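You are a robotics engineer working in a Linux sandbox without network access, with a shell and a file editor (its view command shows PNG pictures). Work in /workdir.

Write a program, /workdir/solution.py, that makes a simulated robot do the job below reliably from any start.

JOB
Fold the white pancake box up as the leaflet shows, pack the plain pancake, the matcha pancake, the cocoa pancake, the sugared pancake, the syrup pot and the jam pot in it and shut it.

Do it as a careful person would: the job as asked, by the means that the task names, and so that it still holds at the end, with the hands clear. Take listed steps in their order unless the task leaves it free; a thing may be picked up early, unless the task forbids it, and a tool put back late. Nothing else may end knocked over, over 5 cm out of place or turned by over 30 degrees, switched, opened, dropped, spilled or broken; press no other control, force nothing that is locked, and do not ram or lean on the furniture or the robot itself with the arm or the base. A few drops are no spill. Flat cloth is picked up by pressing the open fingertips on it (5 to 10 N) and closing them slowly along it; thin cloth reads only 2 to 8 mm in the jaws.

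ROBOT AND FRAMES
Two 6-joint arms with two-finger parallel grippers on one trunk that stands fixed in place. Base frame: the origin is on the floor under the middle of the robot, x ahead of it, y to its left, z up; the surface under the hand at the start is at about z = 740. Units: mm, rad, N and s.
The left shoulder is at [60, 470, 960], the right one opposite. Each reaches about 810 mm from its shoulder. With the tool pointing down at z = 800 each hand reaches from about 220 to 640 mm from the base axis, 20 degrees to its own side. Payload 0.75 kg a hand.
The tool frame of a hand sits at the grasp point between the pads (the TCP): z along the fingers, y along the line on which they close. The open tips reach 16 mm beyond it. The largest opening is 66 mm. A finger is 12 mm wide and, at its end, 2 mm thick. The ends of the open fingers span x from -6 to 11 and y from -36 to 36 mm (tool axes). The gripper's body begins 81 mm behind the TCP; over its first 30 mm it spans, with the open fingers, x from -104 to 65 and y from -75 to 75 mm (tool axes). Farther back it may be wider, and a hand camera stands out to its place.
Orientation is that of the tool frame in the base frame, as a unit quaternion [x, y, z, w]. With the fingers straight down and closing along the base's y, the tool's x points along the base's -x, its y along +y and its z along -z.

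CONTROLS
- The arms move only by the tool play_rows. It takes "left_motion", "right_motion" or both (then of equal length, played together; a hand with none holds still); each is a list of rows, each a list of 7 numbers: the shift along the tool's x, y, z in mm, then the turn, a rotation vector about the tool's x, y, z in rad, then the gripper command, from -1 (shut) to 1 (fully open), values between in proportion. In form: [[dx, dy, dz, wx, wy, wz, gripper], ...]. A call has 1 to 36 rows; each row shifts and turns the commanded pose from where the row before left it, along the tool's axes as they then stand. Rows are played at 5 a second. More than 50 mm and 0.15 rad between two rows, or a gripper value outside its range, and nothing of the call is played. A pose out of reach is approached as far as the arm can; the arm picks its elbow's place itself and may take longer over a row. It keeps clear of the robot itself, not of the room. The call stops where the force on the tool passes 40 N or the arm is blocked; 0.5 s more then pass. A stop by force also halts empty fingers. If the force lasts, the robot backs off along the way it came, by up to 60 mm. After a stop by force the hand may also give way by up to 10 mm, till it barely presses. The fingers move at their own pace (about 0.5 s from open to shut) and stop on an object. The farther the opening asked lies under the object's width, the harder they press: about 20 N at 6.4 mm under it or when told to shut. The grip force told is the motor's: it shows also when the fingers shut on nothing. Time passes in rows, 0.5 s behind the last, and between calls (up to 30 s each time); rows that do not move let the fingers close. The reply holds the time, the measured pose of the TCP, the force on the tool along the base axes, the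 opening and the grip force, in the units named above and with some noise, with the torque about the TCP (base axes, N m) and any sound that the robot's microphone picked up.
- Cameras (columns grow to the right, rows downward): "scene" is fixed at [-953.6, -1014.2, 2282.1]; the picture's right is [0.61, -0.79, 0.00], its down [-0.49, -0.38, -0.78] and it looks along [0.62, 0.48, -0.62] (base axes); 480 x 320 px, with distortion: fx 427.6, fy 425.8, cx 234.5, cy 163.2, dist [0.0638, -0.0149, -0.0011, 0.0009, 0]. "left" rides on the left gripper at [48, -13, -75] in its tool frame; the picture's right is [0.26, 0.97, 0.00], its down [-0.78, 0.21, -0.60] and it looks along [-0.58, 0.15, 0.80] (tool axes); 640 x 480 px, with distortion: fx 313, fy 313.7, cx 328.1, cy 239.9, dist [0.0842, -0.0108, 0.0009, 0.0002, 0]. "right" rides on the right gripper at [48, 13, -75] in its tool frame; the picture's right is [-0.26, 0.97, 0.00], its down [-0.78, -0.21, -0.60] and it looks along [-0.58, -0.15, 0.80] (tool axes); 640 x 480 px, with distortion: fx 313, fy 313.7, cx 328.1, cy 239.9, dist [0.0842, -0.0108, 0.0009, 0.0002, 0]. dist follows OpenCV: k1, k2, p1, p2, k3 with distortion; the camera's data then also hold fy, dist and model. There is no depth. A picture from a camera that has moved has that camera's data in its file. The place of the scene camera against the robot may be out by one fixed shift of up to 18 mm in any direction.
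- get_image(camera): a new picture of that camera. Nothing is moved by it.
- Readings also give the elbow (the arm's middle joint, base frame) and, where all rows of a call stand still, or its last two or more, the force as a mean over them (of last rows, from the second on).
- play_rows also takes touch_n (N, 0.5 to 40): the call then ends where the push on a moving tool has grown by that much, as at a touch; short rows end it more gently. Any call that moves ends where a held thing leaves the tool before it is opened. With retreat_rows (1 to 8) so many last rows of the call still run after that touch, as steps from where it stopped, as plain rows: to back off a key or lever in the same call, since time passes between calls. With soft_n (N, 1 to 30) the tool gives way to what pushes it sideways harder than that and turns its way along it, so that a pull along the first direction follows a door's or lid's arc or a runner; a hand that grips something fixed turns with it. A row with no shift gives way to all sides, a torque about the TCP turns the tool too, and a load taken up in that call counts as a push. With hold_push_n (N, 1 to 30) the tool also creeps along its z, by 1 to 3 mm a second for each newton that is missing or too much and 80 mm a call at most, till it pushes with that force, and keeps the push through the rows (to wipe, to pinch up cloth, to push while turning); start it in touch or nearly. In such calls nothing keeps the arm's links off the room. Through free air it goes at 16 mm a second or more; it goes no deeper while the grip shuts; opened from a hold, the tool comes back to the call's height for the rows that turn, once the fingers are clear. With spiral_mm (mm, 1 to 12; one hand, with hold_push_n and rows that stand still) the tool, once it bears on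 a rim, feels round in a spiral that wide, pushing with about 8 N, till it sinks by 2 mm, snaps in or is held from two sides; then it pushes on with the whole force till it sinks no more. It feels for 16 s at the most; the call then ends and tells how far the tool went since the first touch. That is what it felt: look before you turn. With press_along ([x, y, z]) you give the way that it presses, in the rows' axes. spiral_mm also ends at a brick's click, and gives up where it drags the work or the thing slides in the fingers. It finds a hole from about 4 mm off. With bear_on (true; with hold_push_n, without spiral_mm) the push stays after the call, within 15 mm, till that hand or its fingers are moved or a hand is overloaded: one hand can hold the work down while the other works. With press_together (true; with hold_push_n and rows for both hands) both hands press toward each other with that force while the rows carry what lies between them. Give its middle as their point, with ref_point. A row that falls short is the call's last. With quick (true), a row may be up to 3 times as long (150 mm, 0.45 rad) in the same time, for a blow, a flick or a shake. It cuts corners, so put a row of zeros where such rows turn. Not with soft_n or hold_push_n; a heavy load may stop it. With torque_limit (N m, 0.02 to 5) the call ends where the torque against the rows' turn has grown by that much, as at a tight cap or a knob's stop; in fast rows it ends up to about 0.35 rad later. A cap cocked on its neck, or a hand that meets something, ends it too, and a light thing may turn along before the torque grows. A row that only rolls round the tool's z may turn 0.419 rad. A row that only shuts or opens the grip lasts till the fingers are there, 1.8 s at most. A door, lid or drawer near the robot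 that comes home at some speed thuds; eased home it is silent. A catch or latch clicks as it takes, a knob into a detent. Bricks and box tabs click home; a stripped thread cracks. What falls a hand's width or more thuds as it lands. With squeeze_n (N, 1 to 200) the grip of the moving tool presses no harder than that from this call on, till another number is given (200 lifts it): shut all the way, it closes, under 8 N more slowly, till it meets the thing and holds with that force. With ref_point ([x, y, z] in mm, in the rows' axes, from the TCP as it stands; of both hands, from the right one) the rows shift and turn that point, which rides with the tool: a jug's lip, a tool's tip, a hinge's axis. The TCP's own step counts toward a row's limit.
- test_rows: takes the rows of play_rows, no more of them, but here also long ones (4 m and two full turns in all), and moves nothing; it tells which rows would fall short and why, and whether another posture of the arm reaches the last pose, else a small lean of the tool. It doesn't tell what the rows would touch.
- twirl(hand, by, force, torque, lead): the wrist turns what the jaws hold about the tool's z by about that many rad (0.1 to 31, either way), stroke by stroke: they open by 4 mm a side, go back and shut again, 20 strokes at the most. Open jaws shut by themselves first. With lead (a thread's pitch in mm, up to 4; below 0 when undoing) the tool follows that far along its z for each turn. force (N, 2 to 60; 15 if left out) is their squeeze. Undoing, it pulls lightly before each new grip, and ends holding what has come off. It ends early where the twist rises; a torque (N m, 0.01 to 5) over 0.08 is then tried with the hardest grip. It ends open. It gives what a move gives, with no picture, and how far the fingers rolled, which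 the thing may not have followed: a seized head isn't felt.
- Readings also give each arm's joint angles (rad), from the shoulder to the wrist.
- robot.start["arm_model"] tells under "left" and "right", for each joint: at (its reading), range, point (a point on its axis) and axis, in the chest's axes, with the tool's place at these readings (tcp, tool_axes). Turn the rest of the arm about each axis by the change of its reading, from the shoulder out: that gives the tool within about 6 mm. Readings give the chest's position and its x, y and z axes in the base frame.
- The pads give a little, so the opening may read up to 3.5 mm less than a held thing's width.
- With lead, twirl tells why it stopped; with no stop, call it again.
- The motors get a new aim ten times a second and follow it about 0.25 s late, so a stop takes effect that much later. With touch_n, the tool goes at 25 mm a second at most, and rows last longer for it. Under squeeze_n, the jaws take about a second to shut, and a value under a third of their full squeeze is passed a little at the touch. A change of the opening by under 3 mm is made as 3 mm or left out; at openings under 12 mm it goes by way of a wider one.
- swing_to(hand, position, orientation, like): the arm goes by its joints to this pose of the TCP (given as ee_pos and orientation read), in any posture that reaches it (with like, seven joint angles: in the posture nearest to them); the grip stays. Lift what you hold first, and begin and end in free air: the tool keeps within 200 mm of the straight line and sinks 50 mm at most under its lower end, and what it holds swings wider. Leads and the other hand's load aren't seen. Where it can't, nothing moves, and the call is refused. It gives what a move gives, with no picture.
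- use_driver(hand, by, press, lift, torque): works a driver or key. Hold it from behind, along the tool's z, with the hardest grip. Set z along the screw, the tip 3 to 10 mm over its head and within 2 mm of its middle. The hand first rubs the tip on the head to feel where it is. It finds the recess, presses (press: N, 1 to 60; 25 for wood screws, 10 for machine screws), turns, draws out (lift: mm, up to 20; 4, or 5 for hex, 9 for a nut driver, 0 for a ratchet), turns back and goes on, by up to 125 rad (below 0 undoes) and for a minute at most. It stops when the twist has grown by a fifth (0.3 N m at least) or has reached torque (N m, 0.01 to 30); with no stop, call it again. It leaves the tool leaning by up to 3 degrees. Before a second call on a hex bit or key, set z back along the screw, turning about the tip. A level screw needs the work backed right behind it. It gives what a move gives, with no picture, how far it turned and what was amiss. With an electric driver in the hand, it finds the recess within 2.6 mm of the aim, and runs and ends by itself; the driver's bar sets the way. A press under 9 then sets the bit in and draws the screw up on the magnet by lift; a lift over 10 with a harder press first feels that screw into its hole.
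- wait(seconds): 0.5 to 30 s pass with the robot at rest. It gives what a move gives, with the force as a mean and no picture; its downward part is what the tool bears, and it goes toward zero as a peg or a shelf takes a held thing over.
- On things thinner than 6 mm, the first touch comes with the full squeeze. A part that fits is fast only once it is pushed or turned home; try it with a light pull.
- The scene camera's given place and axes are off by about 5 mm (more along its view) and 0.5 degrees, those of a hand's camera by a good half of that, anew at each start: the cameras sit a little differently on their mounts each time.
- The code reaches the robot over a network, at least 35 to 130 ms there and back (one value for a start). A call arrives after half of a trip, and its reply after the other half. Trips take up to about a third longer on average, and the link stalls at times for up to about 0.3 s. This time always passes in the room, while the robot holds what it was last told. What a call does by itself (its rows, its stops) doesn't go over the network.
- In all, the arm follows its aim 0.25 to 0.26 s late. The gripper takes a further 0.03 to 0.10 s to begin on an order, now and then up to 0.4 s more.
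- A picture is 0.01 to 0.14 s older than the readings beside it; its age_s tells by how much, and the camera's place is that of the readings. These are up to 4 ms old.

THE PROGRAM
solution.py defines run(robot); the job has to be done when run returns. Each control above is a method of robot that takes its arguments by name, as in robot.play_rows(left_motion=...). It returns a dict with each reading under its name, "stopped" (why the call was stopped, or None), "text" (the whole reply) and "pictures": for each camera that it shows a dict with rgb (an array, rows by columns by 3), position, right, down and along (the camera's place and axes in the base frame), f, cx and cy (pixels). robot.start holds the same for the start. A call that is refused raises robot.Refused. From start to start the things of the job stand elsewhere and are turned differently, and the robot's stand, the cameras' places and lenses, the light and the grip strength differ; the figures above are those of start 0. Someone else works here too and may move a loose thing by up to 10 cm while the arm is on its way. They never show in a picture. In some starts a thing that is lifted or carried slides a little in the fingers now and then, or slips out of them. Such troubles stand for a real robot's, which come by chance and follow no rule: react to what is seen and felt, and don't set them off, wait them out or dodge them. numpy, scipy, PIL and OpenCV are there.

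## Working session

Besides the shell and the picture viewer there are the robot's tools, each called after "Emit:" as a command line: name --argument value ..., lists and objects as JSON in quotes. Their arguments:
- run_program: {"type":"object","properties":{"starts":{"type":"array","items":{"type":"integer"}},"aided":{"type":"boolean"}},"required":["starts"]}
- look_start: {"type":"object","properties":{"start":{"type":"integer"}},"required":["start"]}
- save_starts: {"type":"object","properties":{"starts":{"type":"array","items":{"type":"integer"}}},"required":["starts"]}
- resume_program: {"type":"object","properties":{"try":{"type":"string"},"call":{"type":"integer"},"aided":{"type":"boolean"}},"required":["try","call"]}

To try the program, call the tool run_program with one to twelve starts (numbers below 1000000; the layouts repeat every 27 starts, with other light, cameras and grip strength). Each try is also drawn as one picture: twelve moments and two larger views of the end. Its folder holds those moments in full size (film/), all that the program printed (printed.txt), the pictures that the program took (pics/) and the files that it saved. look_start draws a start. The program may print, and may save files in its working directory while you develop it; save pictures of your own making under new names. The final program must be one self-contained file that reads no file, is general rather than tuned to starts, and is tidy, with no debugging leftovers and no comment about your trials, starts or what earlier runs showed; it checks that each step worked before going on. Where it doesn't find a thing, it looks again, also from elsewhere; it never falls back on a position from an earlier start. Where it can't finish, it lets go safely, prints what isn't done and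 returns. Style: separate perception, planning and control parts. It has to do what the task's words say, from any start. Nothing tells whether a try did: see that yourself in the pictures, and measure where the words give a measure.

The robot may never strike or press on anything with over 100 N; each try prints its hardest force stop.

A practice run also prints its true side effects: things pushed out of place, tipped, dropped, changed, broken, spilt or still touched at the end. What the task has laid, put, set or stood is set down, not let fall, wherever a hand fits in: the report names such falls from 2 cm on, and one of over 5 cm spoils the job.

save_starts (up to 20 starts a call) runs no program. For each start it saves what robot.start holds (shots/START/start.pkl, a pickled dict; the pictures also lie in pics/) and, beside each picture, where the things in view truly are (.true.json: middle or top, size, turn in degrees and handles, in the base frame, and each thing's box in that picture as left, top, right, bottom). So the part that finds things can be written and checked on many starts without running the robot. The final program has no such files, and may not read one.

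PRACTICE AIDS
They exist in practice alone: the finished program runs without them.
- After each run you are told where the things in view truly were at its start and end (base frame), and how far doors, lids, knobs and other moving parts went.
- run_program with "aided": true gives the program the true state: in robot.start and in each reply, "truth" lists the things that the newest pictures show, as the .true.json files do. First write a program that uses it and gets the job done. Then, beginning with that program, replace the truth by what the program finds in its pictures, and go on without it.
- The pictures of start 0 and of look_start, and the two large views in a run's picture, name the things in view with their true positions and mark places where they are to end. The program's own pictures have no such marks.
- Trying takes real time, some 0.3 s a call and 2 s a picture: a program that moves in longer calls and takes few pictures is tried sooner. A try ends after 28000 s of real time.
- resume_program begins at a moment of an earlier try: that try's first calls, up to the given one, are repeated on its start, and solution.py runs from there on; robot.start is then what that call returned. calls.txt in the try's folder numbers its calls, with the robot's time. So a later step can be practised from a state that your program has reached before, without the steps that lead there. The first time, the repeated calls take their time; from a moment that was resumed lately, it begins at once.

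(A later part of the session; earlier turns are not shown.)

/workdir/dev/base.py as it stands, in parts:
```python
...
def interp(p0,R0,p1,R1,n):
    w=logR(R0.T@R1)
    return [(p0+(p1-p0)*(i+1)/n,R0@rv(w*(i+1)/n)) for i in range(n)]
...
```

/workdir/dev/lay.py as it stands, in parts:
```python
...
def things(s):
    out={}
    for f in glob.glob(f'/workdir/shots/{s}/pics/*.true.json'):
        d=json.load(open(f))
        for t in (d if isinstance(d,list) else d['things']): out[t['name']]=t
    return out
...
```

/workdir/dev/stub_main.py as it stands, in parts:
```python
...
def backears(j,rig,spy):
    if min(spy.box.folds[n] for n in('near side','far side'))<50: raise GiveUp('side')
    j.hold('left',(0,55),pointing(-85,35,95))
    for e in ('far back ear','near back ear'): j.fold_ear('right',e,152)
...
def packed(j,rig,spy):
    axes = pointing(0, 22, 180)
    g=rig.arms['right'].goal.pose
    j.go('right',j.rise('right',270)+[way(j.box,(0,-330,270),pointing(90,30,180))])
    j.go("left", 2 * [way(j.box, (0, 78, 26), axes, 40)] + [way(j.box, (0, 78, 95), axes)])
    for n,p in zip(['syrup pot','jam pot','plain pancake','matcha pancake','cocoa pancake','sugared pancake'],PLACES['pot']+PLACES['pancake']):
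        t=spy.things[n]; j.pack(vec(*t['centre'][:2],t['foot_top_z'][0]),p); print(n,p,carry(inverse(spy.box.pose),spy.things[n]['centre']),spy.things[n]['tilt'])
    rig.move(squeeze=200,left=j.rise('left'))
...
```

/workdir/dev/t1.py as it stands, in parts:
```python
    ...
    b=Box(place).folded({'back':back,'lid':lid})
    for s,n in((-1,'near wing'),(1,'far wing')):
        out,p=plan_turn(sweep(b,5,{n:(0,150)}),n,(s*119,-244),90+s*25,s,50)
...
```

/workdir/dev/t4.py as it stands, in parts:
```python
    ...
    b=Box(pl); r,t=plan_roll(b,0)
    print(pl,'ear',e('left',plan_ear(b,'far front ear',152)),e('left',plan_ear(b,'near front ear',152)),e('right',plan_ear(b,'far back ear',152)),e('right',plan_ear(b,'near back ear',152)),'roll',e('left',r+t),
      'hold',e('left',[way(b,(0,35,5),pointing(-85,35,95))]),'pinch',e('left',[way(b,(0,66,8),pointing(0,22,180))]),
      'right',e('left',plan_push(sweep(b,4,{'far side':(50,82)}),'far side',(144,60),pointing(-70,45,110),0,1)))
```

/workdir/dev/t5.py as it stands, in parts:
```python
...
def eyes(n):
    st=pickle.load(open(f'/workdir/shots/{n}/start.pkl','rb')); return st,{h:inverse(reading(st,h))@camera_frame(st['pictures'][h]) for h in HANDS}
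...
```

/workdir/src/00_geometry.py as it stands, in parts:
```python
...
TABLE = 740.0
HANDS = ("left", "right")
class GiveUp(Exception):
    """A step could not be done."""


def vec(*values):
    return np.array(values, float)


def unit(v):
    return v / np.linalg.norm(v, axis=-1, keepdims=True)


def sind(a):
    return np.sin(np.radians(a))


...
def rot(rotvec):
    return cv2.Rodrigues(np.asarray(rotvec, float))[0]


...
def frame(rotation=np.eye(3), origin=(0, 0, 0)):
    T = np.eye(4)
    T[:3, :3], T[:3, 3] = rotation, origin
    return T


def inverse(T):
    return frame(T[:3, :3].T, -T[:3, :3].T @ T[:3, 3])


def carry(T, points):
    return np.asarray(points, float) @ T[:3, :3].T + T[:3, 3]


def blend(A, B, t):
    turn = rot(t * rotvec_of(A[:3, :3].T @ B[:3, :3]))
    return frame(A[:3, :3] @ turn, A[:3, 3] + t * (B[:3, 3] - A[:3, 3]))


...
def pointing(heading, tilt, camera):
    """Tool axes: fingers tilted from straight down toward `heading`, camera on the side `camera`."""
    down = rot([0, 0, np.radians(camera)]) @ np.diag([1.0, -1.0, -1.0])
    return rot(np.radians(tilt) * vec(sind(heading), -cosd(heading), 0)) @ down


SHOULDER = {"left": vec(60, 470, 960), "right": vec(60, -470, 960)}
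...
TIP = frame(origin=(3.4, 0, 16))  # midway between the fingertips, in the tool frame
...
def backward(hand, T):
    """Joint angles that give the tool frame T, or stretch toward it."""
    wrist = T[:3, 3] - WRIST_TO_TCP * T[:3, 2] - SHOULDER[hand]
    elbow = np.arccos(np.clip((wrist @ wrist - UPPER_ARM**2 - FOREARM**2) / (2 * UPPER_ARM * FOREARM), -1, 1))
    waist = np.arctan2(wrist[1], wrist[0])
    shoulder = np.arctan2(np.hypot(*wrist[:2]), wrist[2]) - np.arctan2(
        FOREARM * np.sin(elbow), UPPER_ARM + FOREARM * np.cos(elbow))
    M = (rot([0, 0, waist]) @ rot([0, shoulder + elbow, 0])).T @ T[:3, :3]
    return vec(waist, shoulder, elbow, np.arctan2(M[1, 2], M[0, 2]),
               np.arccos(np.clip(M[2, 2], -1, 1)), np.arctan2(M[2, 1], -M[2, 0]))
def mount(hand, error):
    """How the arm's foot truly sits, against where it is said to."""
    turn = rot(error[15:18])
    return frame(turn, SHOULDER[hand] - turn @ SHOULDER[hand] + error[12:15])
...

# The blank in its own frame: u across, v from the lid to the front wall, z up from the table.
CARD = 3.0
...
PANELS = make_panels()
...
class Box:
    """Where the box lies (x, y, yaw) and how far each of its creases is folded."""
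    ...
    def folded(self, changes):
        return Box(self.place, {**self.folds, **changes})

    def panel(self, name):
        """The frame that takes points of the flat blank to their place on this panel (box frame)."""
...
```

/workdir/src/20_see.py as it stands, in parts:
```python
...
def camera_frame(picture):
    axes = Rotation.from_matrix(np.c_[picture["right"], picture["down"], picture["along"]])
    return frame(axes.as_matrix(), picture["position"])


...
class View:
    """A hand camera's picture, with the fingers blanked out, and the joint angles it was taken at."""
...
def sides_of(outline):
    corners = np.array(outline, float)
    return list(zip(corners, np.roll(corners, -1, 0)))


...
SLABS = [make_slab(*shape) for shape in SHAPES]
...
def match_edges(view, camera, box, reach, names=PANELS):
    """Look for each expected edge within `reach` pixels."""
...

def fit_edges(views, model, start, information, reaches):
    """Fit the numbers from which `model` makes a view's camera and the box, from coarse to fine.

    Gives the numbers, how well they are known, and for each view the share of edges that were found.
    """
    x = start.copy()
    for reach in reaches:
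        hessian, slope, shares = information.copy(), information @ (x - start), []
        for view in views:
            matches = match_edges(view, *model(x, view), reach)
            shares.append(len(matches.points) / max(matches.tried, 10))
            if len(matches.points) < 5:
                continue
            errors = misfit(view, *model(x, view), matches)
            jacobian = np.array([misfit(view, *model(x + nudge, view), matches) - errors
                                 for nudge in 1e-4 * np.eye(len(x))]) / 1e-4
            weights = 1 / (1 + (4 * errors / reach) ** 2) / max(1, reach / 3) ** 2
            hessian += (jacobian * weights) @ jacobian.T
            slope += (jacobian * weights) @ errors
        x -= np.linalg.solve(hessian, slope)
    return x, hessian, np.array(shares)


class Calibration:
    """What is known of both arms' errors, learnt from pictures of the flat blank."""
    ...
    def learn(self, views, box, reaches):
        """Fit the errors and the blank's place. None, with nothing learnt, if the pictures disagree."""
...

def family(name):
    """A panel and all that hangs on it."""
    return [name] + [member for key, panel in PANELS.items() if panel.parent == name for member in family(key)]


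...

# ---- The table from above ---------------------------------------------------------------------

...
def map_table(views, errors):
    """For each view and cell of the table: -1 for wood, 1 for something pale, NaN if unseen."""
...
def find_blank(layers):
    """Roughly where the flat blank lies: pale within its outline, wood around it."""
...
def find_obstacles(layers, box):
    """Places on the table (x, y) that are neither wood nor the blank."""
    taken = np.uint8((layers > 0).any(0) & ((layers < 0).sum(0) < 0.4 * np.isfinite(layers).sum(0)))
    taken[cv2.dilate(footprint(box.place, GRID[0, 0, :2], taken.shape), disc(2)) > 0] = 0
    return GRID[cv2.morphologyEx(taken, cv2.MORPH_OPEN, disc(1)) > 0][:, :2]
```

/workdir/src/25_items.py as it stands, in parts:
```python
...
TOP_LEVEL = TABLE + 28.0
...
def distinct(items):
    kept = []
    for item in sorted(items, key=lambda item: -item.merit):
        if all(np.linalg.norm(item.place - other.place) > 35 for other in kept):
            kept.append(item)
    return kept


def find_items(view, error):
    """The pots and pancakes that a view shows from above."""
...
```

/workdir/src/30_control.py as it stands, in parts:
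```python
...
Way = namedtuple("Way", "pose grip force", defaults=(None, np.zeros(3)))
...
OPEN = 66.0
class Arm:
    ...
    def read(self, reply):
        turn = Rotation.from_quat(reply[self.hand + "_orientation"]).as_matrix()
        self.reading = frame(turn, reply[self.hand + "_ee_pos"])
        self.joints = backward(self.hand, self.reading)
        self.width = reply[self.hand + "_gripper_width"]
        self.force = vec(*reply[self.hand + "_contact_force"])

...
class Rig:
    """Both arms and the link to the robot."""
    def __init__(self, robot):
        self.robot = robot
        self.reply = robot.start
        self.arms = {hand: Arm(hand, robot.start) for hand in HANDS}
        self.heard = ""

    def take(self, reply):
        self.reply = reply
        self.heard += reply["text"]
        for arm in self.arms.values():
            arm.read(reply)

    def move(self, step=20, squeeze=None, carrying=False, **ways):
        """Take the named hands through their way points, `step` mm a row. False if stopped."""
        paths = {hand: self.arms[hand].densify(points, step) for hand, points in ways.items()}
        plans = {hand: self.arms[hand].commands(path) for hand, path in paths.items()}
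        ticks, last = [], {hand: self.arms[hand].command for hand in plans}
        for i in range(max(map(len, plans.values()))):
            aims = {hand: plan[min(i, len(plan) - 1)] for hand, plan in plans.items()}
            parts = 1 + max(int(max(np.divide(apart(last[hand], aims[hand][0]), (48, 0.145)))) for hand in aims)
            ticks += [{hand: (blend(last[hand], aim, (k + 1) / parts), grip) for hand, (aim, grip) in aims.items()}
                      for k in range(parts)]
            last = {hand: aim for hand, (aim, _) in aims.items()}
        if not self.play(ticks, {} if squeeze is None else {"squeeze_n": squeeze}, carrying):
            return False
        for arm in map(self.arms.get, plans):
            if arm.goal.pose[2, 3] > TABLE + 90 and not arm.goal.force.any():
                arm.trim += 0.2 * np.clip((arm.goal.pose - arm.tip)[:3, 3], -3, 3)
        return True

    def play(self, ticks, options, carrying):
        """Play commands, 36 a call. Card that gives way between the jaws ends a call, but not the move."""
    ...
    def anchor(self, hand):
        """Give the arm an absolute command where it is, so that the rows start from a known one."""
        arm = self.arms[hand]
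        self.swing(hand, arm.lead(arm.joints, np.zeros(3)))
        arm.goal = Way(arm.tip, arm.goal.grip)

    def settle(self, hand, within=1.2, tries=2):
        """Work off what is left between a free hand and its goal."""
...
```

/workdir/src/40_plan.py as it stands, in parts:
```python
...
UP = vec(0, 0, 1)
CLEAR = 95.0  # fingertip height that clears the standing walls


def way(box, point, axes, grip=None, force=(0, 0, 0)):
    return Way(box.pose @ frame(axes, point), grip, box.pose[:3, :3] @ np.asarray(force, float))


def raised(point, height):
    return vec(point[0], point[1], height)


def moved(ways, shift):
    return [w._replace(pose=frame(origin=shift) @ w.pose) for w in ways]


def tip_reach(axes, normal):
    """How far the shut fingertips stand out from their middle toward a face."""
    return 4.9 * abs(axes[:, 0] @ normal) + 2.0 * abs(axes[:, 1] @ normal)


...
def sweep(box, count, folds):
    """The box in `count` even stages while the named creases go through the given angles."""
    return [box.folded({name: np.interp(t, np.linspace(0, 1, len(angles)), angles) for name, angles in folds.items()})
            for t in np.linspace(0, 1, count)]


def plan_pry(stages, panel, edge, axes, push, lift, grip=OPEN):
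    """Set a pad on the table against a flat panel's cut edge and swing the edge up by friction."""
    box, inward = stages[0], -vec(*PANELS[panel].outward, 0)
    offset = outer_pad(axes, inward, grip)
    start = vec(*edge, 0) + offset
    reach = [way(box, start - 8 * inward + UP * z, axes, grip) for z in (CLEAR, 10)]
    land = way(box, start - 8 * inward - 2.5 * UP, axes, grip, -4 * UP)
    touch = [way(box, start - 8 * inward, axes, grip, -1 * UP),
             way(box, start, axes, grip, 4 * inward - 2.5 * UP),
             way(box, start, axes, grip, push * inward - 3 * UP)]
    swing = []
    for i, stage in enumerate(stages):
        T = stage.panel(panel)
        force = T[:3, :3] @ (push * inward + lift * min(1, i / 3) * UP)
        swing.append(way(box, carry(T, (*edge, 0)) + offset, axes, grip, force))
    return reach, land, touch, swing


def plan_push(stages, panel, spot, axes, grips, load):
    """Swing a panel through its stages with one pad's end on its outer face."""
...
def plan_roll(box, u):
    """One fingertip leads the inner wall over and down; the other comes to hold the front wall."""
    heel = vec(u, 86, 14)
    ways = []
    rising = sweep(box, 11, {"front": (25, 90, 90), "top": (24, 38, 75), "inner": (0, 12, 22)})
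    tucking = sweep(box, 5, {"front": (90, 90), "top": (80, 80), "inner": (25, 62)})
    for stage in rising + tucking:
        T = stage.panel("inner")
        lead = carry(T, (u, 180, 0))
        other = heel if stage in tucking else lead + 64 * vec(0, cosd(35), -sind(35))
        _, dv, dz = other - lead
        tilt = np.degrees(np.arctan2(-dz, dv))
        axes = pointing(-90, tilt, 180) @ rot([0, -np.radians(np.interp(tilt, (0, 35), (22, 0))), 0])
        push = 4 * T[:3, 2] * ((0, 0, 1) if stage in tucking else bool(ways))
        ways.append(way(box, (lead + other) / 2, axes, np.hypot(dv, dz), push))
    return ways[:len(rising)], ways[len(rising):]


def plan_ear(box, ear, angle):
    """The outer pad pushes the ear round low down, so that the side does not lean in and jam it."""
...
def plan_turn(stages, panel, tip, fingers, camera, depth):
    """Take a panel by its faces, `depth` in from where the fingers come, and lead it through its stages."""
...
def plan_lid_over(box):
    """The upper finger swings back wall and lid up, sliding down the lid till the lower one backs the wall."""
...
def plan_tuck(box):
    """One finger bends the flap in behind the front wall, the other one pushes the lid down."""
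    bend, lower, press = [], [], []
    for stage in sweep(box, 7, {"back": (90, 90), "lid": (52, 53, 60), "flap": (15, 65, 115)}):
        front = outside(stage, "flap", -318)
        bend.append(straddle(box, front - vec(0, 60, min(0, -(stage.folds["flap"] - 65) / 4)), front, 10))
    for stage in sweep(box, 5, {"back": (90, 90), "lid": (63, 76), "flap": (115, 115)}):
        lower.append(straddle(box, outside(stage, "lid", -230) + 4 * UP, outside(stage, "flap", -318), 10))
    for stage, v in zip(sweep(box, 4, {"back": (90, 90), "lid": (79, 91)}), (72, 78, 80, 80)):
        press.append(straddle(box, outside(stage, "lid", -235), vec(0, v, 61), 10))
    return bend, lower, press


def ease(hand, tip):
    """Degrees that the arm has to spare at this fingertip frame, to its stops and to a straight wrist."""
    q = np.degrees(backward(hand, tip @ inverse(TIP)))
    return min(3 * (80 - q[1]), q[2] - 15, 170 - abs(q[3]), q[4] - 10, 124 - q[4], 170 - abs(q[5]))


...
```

```bash
cd /workdir; mkdir -p old; cp -r src old/src_a; cp dev/x.py old/x_a.py; python3 - <<'E'
import re
p='src/20_see.py'; s=open(p).read()
a=s.index('def family(name):'); b=s.index('# ---- The table from above')
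s=s[:a]+'''def rigid(name, loose):
    """A panel and what hangs on it, up to the creases in `loose`."""
    return [name] + [member for key, panel in PANELS.items() if panel.parent == name and key not in loose
                     for member in rigid(key, loose)]


def evidence(view, camera, box, names, reach):
    matches = match_edges(view, camera, box, reach, names)
    return len(matches.points) - 0.45 * matches.tried


def follow_box(view, camera, box, creases, reaches, names=PANELS):
    """Fit the box's place and the named creases, from near by."""
    def model(x, _):
        return camera, Box(x[:3], {**box.folds, **dict(zip(creases, x[3:]))})

    start = vec(*box.place, *(box.folds[name] for name in creases))
    x, _, shares = fit_edges([view], model, start, np.diag(vec(5, 5, 2, *[4] * len(creases)) ** -2), reaches, names)
    return model(x, view)[1], shares[0]


def read_box(view, error, box, loose):
    """The box as the view shows it, and the share of its edges found. `loose` gives ranges for creases in doubt."""
    camera = view.camera(error)
    box, _ = follow_box(view, camera, box, (), (20, 12, 8, 4), rigid("base", loose))
    for name, (low, high) in loose.items():
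        angles = np.arange(low, high, 2.0)
        scores = [evidence(view, camera, box.folded({name: angle}), rigid(name, loose), 3.5) for angle in angles]
        box = box.folded({name: angles[np.argmax(np.convolve(scores, (1, 2, 3, 2, 1), "same"))]})
    return follow_box(view, camera, box, list(loose), (6, 4, 3, 3))


'''+s[b:]
s=s.replace('def fit_edges(views, model, start, information, reaches):','def fit_edges(views, model, start, information, reaches, names=PANELS):').replace('matches = match_edges(view, *model(x, view), reach)\n','matches = match_edges(view, *model(x, view), reach, names)\n')
open(p,'w').write(s)

p='src/00_geometry.py'; s=open(p).read()
s=s.replace('-M[2, 0]))\ndef mount','-M[2, 0]))\n\n\ndef mount')
s=s.replace('''    """A step could not be done."""
''','''    """A step could not be done."""


class Stopped(GiveUp):
    """A move ended early."""
''')
open(p,'w').write(s)

p='src/30_control.py'; s=open(p).read()
s=s.replace('''        self.heard = ""

''','''        self.eyes = {hand: inverse(arm.reading) @ camera_frame(robot.start["pictures"][hand])
                     for hand, arm in self.arms.items()}
        self.clicks = 0

    def view(self, hand):
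        picture = self.robot.get_image(camera=hand)["pictures"][hand]
        return View(hand, picture, self.eyes[hand], self.arms[hand].width)

    def correct(self, errors):
        for hand, arm in self.arms.items():
            arm.error = errors[hand]
            arm.goal = arm.goal._replace(pose=arm.tip)

    def dwell(self, seconds):
        self.take(self.robot.wait(seconds=seconds))

''').replace('self.heard += reply["text"]','self.clicks += reply["text"].count("click")')
s=s.replace('`step` mm a row. False if stopped."""','`step` mm a row."""').replace('''        if not self.play(ticks, {} if squeeze is None else {"squeeze_n": squeeze}, carrying):
            return False
''','''        self.play(ticks, {} if squeeze is None else {"squeeze_n": squeeze}, carrying)
''').replace('''-3, 3)
        return True
''','''-3, 3)
''').replace('''                return False
            ticks = ticks[done:]
        return True
''','''                raise Stopped(stop or "a pose is out of reach")
            ticks = ticks[done:]
''')
open(p,'w').write(s)

p='src/40_plan.py'; s=open(p).read()
s=s[:s.index('def ease(hand, tip):')].replace('\n\n\n\n\n','\n\n\n')
s=s.replace('''def moved(ways, shift):''','''def lifted(pose, height):
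    return frame(pose[:3, :3], raised(pose[:3, 3], max(pose[2, 3], TABLE + height)))


def ease(hand, tip):
    """Degrees that the arm has to spare at this fingertip frame, to its stops and to a straight wrist."""
    q = np.degrees(backward(hand, tip @ inverse(TIP)))
    return min(3 * (80 - q[1]), q[2] - 15, 170 - abs(q[3]), q[4] - 10, 124 - q[4], 170 - abs(q[5]))


def reaching(hand, point, swerve, tilt):
    """Fingertips at a point, tilted toward a heading `swerve` off the line from the shoulder, the camera behind."""
    dx, dy, _ = point - SHOULDER[hand]
    heading = np.degrees(np.arctan2(dy, dx)) + swerve
    return frame(pointing(heading, tilt, heading + 180), point)


def moved(ways, shift):''')
s=s.replace('''def way(box, point''','''# Where the cameras look from: fingertips (x, y, height), heading, tilt and the camera's side.
PARK = {"left": (330, 370, 260, -30, 10, 150), "right": (330, -400, 260, 30, 10, -150)}
SURVEY = {
    "right": [(300, -40, 180, -15, 30, -180), (330, -100, 220, 75, 30, 90), (390, -410, 200, 105, 30, -135),
              (430, -380, 200, -90, 40, -30)],
    "left": [(420, 190, 260, -90, 30, 30), (310, 70, 190, 45, 40, 15), (310, -60, 180, -45, 30, 45),
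             (360, -10, 210, -135, 30, 165)],
}
CLOSE_UPS = {
    "right": [(440, -50, 200, -30, 40, 15), (400, -100, 150, 120, 40, -75), (320, -160, 170, 30, 40, -135),
              (400, -220, 130, 90, 40, 75), (310, -280, 110, -105, 40, -180), (280, -420, 130, 75, 40, -180)],
    "left": [(460, -40, 120, -90, 30, -15), (360, 80, 120, 105, 20, -30), (340, 120, 130, -30, 40, 0),
             (290, 40, 120, 45, 40, 105), (290, -90, 130, -90, 40, -150), (370, 200, 170, -135, 40, 90)],
}
TRAY_VIEWS = [(300, 390, 320, 135, 10, 105), (390, 280, 300, -165, 20, 150), (340, 270, 320, -135, 10, 195),
              (470, 200, 300, -60, 30, 255)]
FROM_BEHIND = (0, -135, 205, 90, 15, -90)  # these go with the box
FROM_THE_FRONT = (0, 145, 205, -90, 15, 90)
DOWN_THE_LID = (0, -263, 335, 90, 24, -90)
ROOM = Box((0, 0, 0))


def way(box, point''',1).replace('standing walls\n\n\n','standing walls\n\n')
s=s.replace('''def plan_pry(''','''def choose_bench(obstacles):
    """Where to fold: within reach of both arms, clear of what stands to the left and behind."""
    x, y = obstacles.T
    behind = x[(x > 480) & (abs(y + 130) < 150)].min(initial=np.inf)
    left = y[(y > 0) & (abs(x - 380) < 110)].min(initial=np.inf)
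    return vec(np.clip(behind - 177, 365, 390), np.clip(left - 222, -150, -130), 0)


def plan_drag(hand, box, there):
    """Where a fingertip presses the blank, before and after the drag."""
    def ends(u, v, tilt):
        return [reaching(hand, carry(b.pose, (u, v, CARD + 4.9 * sind(tilt))), swerve, tilt) for b in (box, there)]

    def merit(poses):
        return min(15, *(ease(hand, T) for T in poses)) - max(abs(T[0, 3] - 385) for T in poses) / 20

    swerve, rows = (-20, (55, 110)) if hand == "left" else (20, (-200, -170))
    return max((ends(u, v, tilt) for u in (0, -60, 60) for v in rows for tilt in (20, 30, 10, 40)), key=merit)


def plan_pry(''')
s+='''SPOTS = [("pot", 0, -30), ("pot", 0, 26),
         ("pancake", 54, -32), ("pancake", -54, -32), ("pancake", 54, 28), ("pancake", -54, 28)]
WIDTHS = {"pot": 42.0, "pancake": 54.0}
GRASP = 11.0  # height of the fingertips over the foot of what they carry
GRASP_LEVEL = TABLE + CARD + GRASP


def hand_points(opening):
    """Points along the fingers' edges and round the gripper's body, in the fingertip frame."""
    back = np.arange(0.0, 80, 3)
    fingers = [np.c_[x, s * (opening / 2 + y), -back]
               for s in (-1, 1) for x in (-5 - 0.21 * back, 5 + 0.31 * back) for y in (0 * back, 2 + 0.515 * back)]
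    body = sides_of([(62, 75, -97), (62, -75, -97), (-107, -75, -97), (-107, 75, -97)])
    return np.vstack(fingers + [np.linspace(a, b, 50) for a, b in body])


def crowding(box, others, points):
    """How badly points of the hand come near the box and the other things."""
    gaps = [(carry(inverse(box.pose @ box.panel(slab.panel)), points) @ slab.normals.T - slab.offsets).max(-1)
            for slab in SLABS]
    gaps += [np.maximum(np.linalg.norm(points[..., :2] - other.place, axis=-1) - WIDTHS[other.kind] / 2,
                        points[..., 2] - TOP_LEVEL) for other in others]
    return (np.maximum(7 - np.min(gaps, 0), 0) ** 2).sum(-1)


def plan_carry(box, start, end, grasp):
    """Fingertip frames from one place to the other: low, over the wall, and turning about the vertical only."""
    tilt, first, last = grasp
    poses = []
    for t in np.linspace(0, 1, 25):
        point = start + t * (end - start)
        u, v, _ = abs(carry(inverse(box.pose), (*point, 0)))
        lift = np.interp(max(u - 104, v - 84), (45, 80), (66, 40))
        poses.append(reaching("left", vec(*point, GRASP_LEVEL + lift), first + t * (last - first), tilt))
    down = [frame(T[:3, :3], raised(T[:3, 3], GRASP_LEVEL)) for T in (poses[0], poses[-1])]
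    return [frame(origin=raised(5 * T[:3, 2], 0)) @ T for T in (down[0], *poses, down[1])]


def choose_grasp(box, item, end, others):
    """The tilt, and the swerves at both ends, that leave the arm and the fingers most room."""
    def strain(pose):
        return max(12 - ease("left", pose), 0) ** 3

    def best(place, tilt):
        swerves = np.arange(-150, 151, 10)
        poses = [reaching("left", vec(*place, GRASP_LEVEL), swerve, tilt) for swerve in swerves]
        costs = crowding(box, others, np.array([carry(T, hand) + raised(5 * T[:3, 2], 0) for T in poses]))
        costs += [strain(T) + strain(lifted(T, 80)) for T in poses] + abs(swerves) / 30
        return costs.min(), swerves[costs.argmin()]

    hand, options = hand_points(WIDTHS[item.kind] + 10), []
    for tilt in (-12, -6, 0, 6, 12, 18, 24):
        (cost0, first), (cost1, last) = best(item.place, tilt), best(end, tilt)
        way_cost = max(map(strain, plan_carry(box, item.place, end, (tilt, first, last))))
        options.append((cost0 + cost1 + way_cost + abs(tilt - 6) / 6, (tilt, first, last)))
    return min(options)
'''
open(p,'w').write(s)
E
sed -i '/DBG/d' src/25_items.py
cat > src/50_job.py <<'E'


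# ======================================================================================
# The job
# ======================================================================================

SIDES = ("near side", "far side")
WINGS = ("far wing", "near wing")
UPRIGHT = dict.fromkeys(SIDES, (50, 115))
SQUARE = pointing(0, 22, 180)  # the jaws close across the front wall
ROLL_AT = -30.0


class Job:
    def __init__(self, robot):
        self.rig = Rig(robot)
        self.calibration = Calibration()
        self.box = self.bench = None
        self.loose, self.packed = [], {}

    # ---- Moves and looks that all steps use ----

    def go(self, hand, ways, step=25, **options):
        self.rig.move(step=step, **{hand: ways}, **options)

    def rise(self, hand, height=CLEAR):
        """Take the load off and go straight up."""
        pose = self.rig.arms[hand].goal.pose
        return [Way(pose), Way(lifted(pose, height))]

    def reach(self, hand, ways, height=CLEAR):
        """Go up, over and down through the way points."""
        self.go(hand, self.rise(hand, height) + [Way(lifted(ways[0].pose, height), ways[0].grip)] + ways)

    def stand(self, hand, station, box=ROOM, height=CLEAR):
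        self.go(hand, self.rise(hand, height) + [way(box, station[:3], pointing(*station[3:]), OPEN)], 40)

    def tour(self, hand, stations):
        views = []
        for station in stations:
            self.stand(hand, station)
            views.append(self.rig.view(hand))
        return views

    def look(self, hand, loose, station=None, height=CLEAR):
        if station:
            self.stand(hand, station, self.box, height)
        self.box, _ = read_box(self.rig.view(hand), self.rig.arms[hand].error, self.box, loose)

    def press(self, hand, pose, load):
        """Set the shut fingertips down and bear on what they meet."""
        self.reach(hand, moved([Way(pose, 0)], 12 * UP))
        self.go(hand, [Way(pose), Way(pose, force=-load * UP)], 4)

    def hold(self, hand, spot, axes, load=25, height=CARD):
        self.press(hand, self.box.pose @ frame(axes, (*spot, height + tip_reach(axes, UP))), load)

    def brace(self, hand, force):
        """The holding hand's goal, pushing sideways with `force`."""
        goal = self.rig.arms[hand].goal
        return goal._replace(force=raised(force, goal.force[2]))

    def pry(self, hand, holder, plan):
        reach, land, touch, swing = plan
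        self.reach(hand, reach)
        self.go(hand, [land], 3)
        felt = UP * np.clip((self.rig.arms[hand].tip - touch[0].pose)[2, 3], -3, 2)
        touch, swing = moved(touch, felt), moved(swing, felt)
        self.go(hand, touch, 3)
        self.rig.move(step=12, **{hand: swing, holder: [self.brace(holder, -0.7 * swing[0].force)]})
        off = lifted(reach[-1].pose, swing[-1].pose[2, 3] - TABLE)
        self.rig.move(**{hand: [Way(swing[-1].pose), Way(off)], holder: [self.brace(holder, np.zeros(3))]})

    def crease(self, name, bend, angle, least):
        """Bend a panel past its aim, farther each time, till it is seen to rest at `least` or more."""
        for _ in range(4):
            bend(name, angle)
            short = least - self.box.folds[name]
            if short <= 0:
                return
            if short < 25:
                angle = min(angle + (short + 3) / 0.65, 168)
        raise GiveUp(f"the {name} does not stay folded")

    # ---- The blank ----

    def survey(self, stations):
        """Find the flat blank and learn the arms' errors from it."""
        for _ in range(3):
            views = []
            for hand in stations:
                views += self.tour(hand, stations[hand])
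                self.stand(hand, PARK[hand])
            rough = find_blank(map_table(views, self.calibration.errors))
            self.box = self.calibration.learn(views, rough, (60, 45, 30, 20, 12, 8, 5, 3, 3))
            if self.box:
                self.rig.correct(self.calibration.errors)
                return views
            stations = {hand: SURVEY[hand] + CLOSE_UPS[hand] for hand in SURVEY}
        raise GiveUp("the flat box is not to be found")

    def drag(self):
        ways = {}
        for hand in HANDS:
            start, end = plan_drag(hand, self.box, Box(self.bench))
            self.press(hand, start, 7)
            felt = UP * np.clip((self.rig.arms[hand].tip - start)[2, 3], -6, 6)
            force = 3.3 * unit(end[:3, 3] - start[:3, 3] + 1e-6) - 7 * UP
            ways[hand] = moved([Way(blend(start, end, t), 0, force) for t in np.linspace(0, 1, 20)]
                               + [Way(end, 0, -7 * UP)], felt)
        self.rig.move(**ways)
        self.rig.move(**{hand: self.rise(hand) for hand in HANDS})

    def lay_out(self):
        for hand in HANDS:
            self.rig.anchor(hand)
        self.stand("left", PARK["left"])
        views = self.survey(SURVEY) + self.tour("left", TRAY_VIEWS[1:3])
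        self.bench = choose_bench(find_obstacles(map_table(views, self.calibration.errors), self.box))
        for _ in range(4):
            self.drag()
            self.stand("left", PARK["left"])
            self.survey(CLOSE_UPS)
            if (abs(self.box.place - self.bench) < (9, 9, 4)).all():
                return
        raise GiveUp("the flat box does not come within reach")

    # ---- Sides and ears ----

    def bend_side(self, name, angle):
        s = PANELS[name].outward[0]
        axes = rot([np.radians(10), 0, 0]) @ pointing(90 + 90 * s, 8, 90 - 6 * s)
        plan = plan_pry(sweep(self.box, 9, {name: (0, 45)}), name, (s * 154.6, -20), axes, 11, 3.5)
        if self.box.folds[name] < 10:
            self.pry("right", "left", plan)
        else:
            self.reach("right", plan[0])
        grips = np.interp(range(10), (3, 6), (OPEN, 28))
        ways = plan_push(sweep(self.box, 10, {name: (5, angle)}), name, (s * 145, -20), axes, grips, 4)
        self.go("right", plan[0][-1:] + ways, 10)
        self.rig.dwell(20)
        self.go("right", [Way(w.pose) for w in ways[:2:-1]], 15)
        self.look("right", dict.fromkeys(SIDES, (-4, 115)), FROM_BEHIND)

    def fold_sides(self):
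        self.hold("left", (0, 35), pointing(-85, 35, 95))
        for name in SIDES:
            self.crease(name, self.bend_side, 147, 81)

    def bend_ear(self, name, angle):
        hand, station = ("left", FROM_THE_FRONT) if "front" in name else ("right", FROM_BEHIND)
        ways = plan_ear(self.box, name, angle)
        self.reach(hand, ways[:1])
        self.go(hand, ways, 12)
        self.rig.dwell(12)
        self.go(hand, ways[:3:-1], 15)
        if hand == "left":
            self.right_side(PANELS[name].parent)
        self.look(hand, {**UPRIGHT, name: (-10, 125)}, station)

    def right_side(self, name):
        s = PANELS[name].outward[0]
        axes = pointing(-95, 35, 90) if s < 0 else pointing(-70, 45, 110)
        ways = plan_push(sweep(self.box, 4, {name: (50, 82)}), name, (s * 144, 60), axes, 0, 1)
        self.reach("left", ways[:1])
        self.go("left", ways + ways[-1:] + ways[:1], 8)

    def fold_back_ears(self):
        self.hold("left", (0, 55), pointing(-85, 35, 95))
        for name in ("far back ear", "near back ear"):
            self.crease(name, self.bend_ear, 152, 80)

    def fold_front_ears(self):
        self.stand("left", FROM_THE_FRONT, self.box)
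        self.hold("right", (15, -45), pointing(90, 35, -90))
        for name in ("far front ear", "near front ear"):
            self.crease(name, self.bend_ear, 152, 80)

    # ---- The front wall ----

    def raise_front(self):
        axes = pointing(-90, 35, 180)
        for _ in range(3):
            stages = sweep(self.box, 9, {"top": (0, 20, 40, 60), "inner": (0, 14, 14, 14)})
            plan = plan_pry(stages, "inner", (20, 192.6), pointing(-90, 25, 180), 8, 3, 28)
            self.pry("left", "right", plan)
            stages = sweep(self.box, 10, {"front": (0, 92), "top": [5] + 9 * [40], "inner": [0] + 9 * [7]})
            ways = plan_push(stages, "inner", (20, 178), axes, 40, 2)
            self.go("left", plan[0][-1:] + ways, 10)
            self.go("left", [Way(w.pose) for w in ways[:2:-1]] + [way(self.box, (20, 215, 60), axes)], 15)
            self.look("left", {"front": (-4, 80), "top": (-4, 60), "inner": (-10, 40)}, (0, 220, 230, -90, 15, 90), 130)
            if self.box.folds["front"] > 25:
                return
        raise GiveUp("the front wall does not come up")

    def roll_front(self):
        rising, tucking = plan_roll(self.box, ROLL_AT)
        low, pinch = way(self.box, (ROLL_AT, 66, 8), SQUARE, 36), way(self.box, (ROLL_AT, 77, 8), SQUARE, 0)
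        self.reach("left", [way(self.box, (ROLL_AT, 215, 60), pointing(-90, 35, 180), 40)], 130)
        self.go("left", rising[:6], 15)
        self.go("left", rising[6:] + tucking, 10)
        for _ in range(3):
            self.go("left", 2 * [low._replace(force=-5 * UP)] + [low], 6)
            self.go("left", 3 * [pinch], 6)
            self.rig.dwell(5)
            self.go("left", [pinch._replace(force=12 * UP)])
            self.go("left", [pinch._replace(force=-20 * UP)])
            if self.rig.arms["left"].width < 12:
                break
        else:
            raise GiveUp("the inner wall does not go down")
        self.go("left", [pinch] + 3 * [low._replace(grip=OPEN)])
        self.box = self.box.folded({"front": 90, "top": 90, "inner": 90})

    def seat_tabs(self):
        self.go("left", self.rise("left"))
        self.go("right", self.rise("right") + [way(self.box, (0, -150, CLEAR), pointing(90, 25, -90))])
        for u in (-30, 30, -55, 55):
            self.hold("left", (u, 76), pointing(-90, 40, 180), 27, 56)
            if self.rig.clicks >= 2:
                break
        self.look("left", {"front": (40, 100)}, FROM_THE_FRONT)
        if self.box.folds["front"] < 84:
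            raise GiveUp("the tabs do not hold")

    # ---- Back wall and lid ----

    def raise_back(self):
        """Tip the box over its front edge, get a finger under the flap and lift."""
        self.reach("left", [way(self.box, (0, 78, 26), SQUARE, 40)])
        self.go("left", [way(self.box, (0, 78, 26), SQUARE, 0)])
        box = self.box = Box((355, self.bench[1] + 107, 0), self.box.folds)
        level = way(box, (0, 78, 26), SQUARE).pose
        edge = box.pose @ frame(origin=(0, 83, 0))
        axes = pointing(90, 45, 180)
        self.go("left", [Way(level)], 15)
        self.reach("right", [way(box, (0, -350, 15), axes, 0)])
        self.go("left", [Way(edge @ frame(rot([np.radians(-13), 0, 0])) @ inverse(edge) @ level)], 4)
        self.go("right", [way(box, (0, -310, 15), axes)])
        self.go("left", [Way(level), Way(level, force=-8 * UP)], 4)
        stages = sweep(box, 13, {"back": (5, 45, 88, 88), "lid": (0, 10, 12, 40), "flap": (0, 3, 3, 3)})
        ways = plan_push(stages, "flap", (0, -312), axes, 0, 0)
        self.go("right", ways, 20)
        self.rig.dwell(20)
        self.go("right", ways[:2:-1])
        self.look("right", {"back": (-4, 70), "lid": (-10, 50), "flap": (-20, 30)}, DOWN_THE_LID, 270)
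        if self.box.folds["back"] < 25:
            raise GiveUp("the back wall does not come up")

    def turn(self, panel, tip, fingers, camera, folds, seconds):
        out, poses = plan_turn(sweep(self.box, 11, folds), panel, tip, fingers, camera, 60)
        self.reach("right", [Way(out[0], 64), Way(poses[0])], 270)
        self.go("right", 2 * [Way(poses[0], 0)])
        self.go("right", [Way(pose) for pose in poses], 14)
        self.rig.dwell(seconds)
        self.go("right", [Way(pose) for pose in poses[:5:-1]] + 2 * [Way(poses[6], 40)] + [Way(out[6])], 14)
        loose = {"back": (15, 70), "lid": (-10, 50), "flap": (-50, 90), panel: (-30, 115)}
        self.look("right", loose, DOWN_THE_LID, 270)

    def bend_wing(self, name, angle):
        s = PANELS[name].outward[0]
        self.turn(name, (s * 119, -244), 90 + s * 25, s, {name: (self.box.folds[name], angle)}, 15)

    def bend_flap(self, name, angle):
        back = self.box.folds["back"]
        self.turn(name, (0, -303), 60, 1, {name: (self.box.folds[name], angle), "back": (back, back - 5)}, 0.5)

    def fold_wings(self):
        for name in WINGS:
            self.crease(name, self.bend_wing, 155, 80)

    def fold_flap(self):
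        self.crease("flap", self.bend_flap, 108, 45)
        self.stand("right", PARK["right"], height=270)
        self.go("left", 2 * [Way(self.rig.arms["left"].goal.pose, 40)])

    # ---- Packing ----

    def items_in_view(self):
        return find_items(self.rig.view("left"), self.rig.arms["left"].error)

    def search(self):
        """Find what is still to be packed."""
        found = []
        for station in TRAY_VIEWS:
            self.stand("left", station)
            found += self.items_in_view()
        self.loose = [item for item in distinct(found)
                      if all(np.linalg.norm(item.place - other.place) > 20 for other in self.packed.values())]

    def put(self, kind, u, v):
        """Take a thing of that kind to its place in the box. The thing, if it is then seen there."""
        def end():
            return carry(self.box.pose, (u, v, 0))[:2]

        def nearest(place, within):
            return next((item for item in self.items_in_view()
                         if item.kind == kind and np.linalg.norm(item.place - place) < within), None)

        def option(item):
            others = [other for other in (*self.loose, *self.packed.values()) if other is not item]
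            return *choose_grasp(self.box, item, end(), others), item

        options = [option(item) for item in self.loose if item.kind == kind]
        if not options:
            return None
        _, grasp, item = min(options, key=lambda option: option[0])
        self.loose = [other for other in self.loose if other is not item]
        self.reach("left", [Way(lifted(plan_carry(self.box, item.place, end(), grasp)[0], 70), OPEN)])
        self.rig.settle("left")
        item = nearest(item.place, 20)
        if not item:
            return None
        poses = plan_carry(self.box, item.place, end(), grasp)
        self.go("left", [Way(poses[1], min(OPEN, WIDTHS[kind] + 16)), Way(poses[0])], 8)
        self.rig.settle("left", 2)
        self.go("left", 4 * [Way(poses[0], 0)], squeeze=3)
        self.go("left", [Way(T) for T in poses[1:-1]], 15, carrying=True)
        self.look("left", {})
        poses = plan_carry(self.box, item.place, end(), grasp)
        self.go("left", [Way(T) for T in poses[-2:]], 6)
        self.go("left", 2 * [Way(poses[-1], WIDTHS[kind] + 8)] + [Way(poses[-2])], 10)
        return nearest(end(), 15)

    def pack(self):
        self.look("left", {}, FROM_THE_FRONT)
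        self.search()
        for spot in SPOTS:
            for _ in range(3):
                item = self.put(*spot)
                if item:
                    self.packed[spot] = item
                    break
                self.search()
            else:
                raise GiveUp(f"a {spot[0]} could not be packed")
        self.go("left", self.rise("left"), squeeze=200)

    # ---- Shutting ----

    def shut(self):
        self.look("left", {}, FROM_THE_FRONT)
        box = self.box
        over, (bend, lower, press) = plan_lid_over(box), plan_tuck(box)
        push = box.pose[:3, :3] @ (0, -5, 0)
        self.hold("left", (-30, 78), pointing(-90, 50, 180), 15, 56)
        self.reach("right", moved(over[:1], 12 * push) + over[:9], 270)
        self.go("right", over[9:], 8)
        self.go("left", [way(box, (0, 110, 80), pointing(-90, 40, 180)), way(box, (0, 110, 180), pointing(-90, 20, 180)),
                         moved(bend, 25 * UP)[0], bend[0]])
        self.go("left", bend[:5], 6)
        self.rig.move(step=6, left=[w._replace(force=push) for w in bend[5:]],
                      right=[over[-1]._replace(force=-push * k) for k in (0.3, 0.6, 1)])
        self.go("left", [w._replace(force=push) for w in lower], 6)
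        self.rig.move(step=6, left=press + [press[-1]._replace(force=-12 * UP)], right=over[-1:])
        self.rig.dwell(20)
        self.go("left", self.rise("left", 120), 10)
        self.go("right", moved(over[-1:], 12 * push + 20 * UP), 10)
        self.stand("right", PARK["right"])
        self.box = box.folded({"back": 90, "lid": 90, "flap": 90})
        self.look("left", {"lid": (40, 100)}, FROM_THE_FRONT)
        if self.box.folds["lid"] < 85:
            raise GiveUp("the lid does not stay shut")


STEPS = [("laying the flat box ready", Job.lay_out), ("the sides", Job.fold_sides),
         ("the back ears", Job.fold_back_ears), ("the front ears", Job.fold_front_ears),
         ("the front wall", Job.raise_front), ("the inner wall", Job.roll_front), ("the tabs", Job.seat_tabs),
         ("the back wall", Job.raise_back), ("the wings", Job.fold_wings), ("the flap", Job.fold_flap),
         ("packing", Job.pack), ("shutting the lid", Job.shut)]
E
grep -rh "heard\|stops so far\|joints allow" runs/04*/log.txt runs/05*/log.txt | sort | uniq -c | head; head -c 600 runs/051_start5/calls.txt | head -5; ls runs/051_start5
```

```text
      2    ! heard: click, click
      1 left joints allow a turn about the tool's z of: [2.618, -3.316]
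1 0.8 s swing_to
2 1.6 s swing_to
3 7.2 s play_rows
4 9.4 s play_rows
5 15.4 s play_rows
calls.txt
film
film.png
log.txt
pics
printed.txt
solution.py
views.pkl
```

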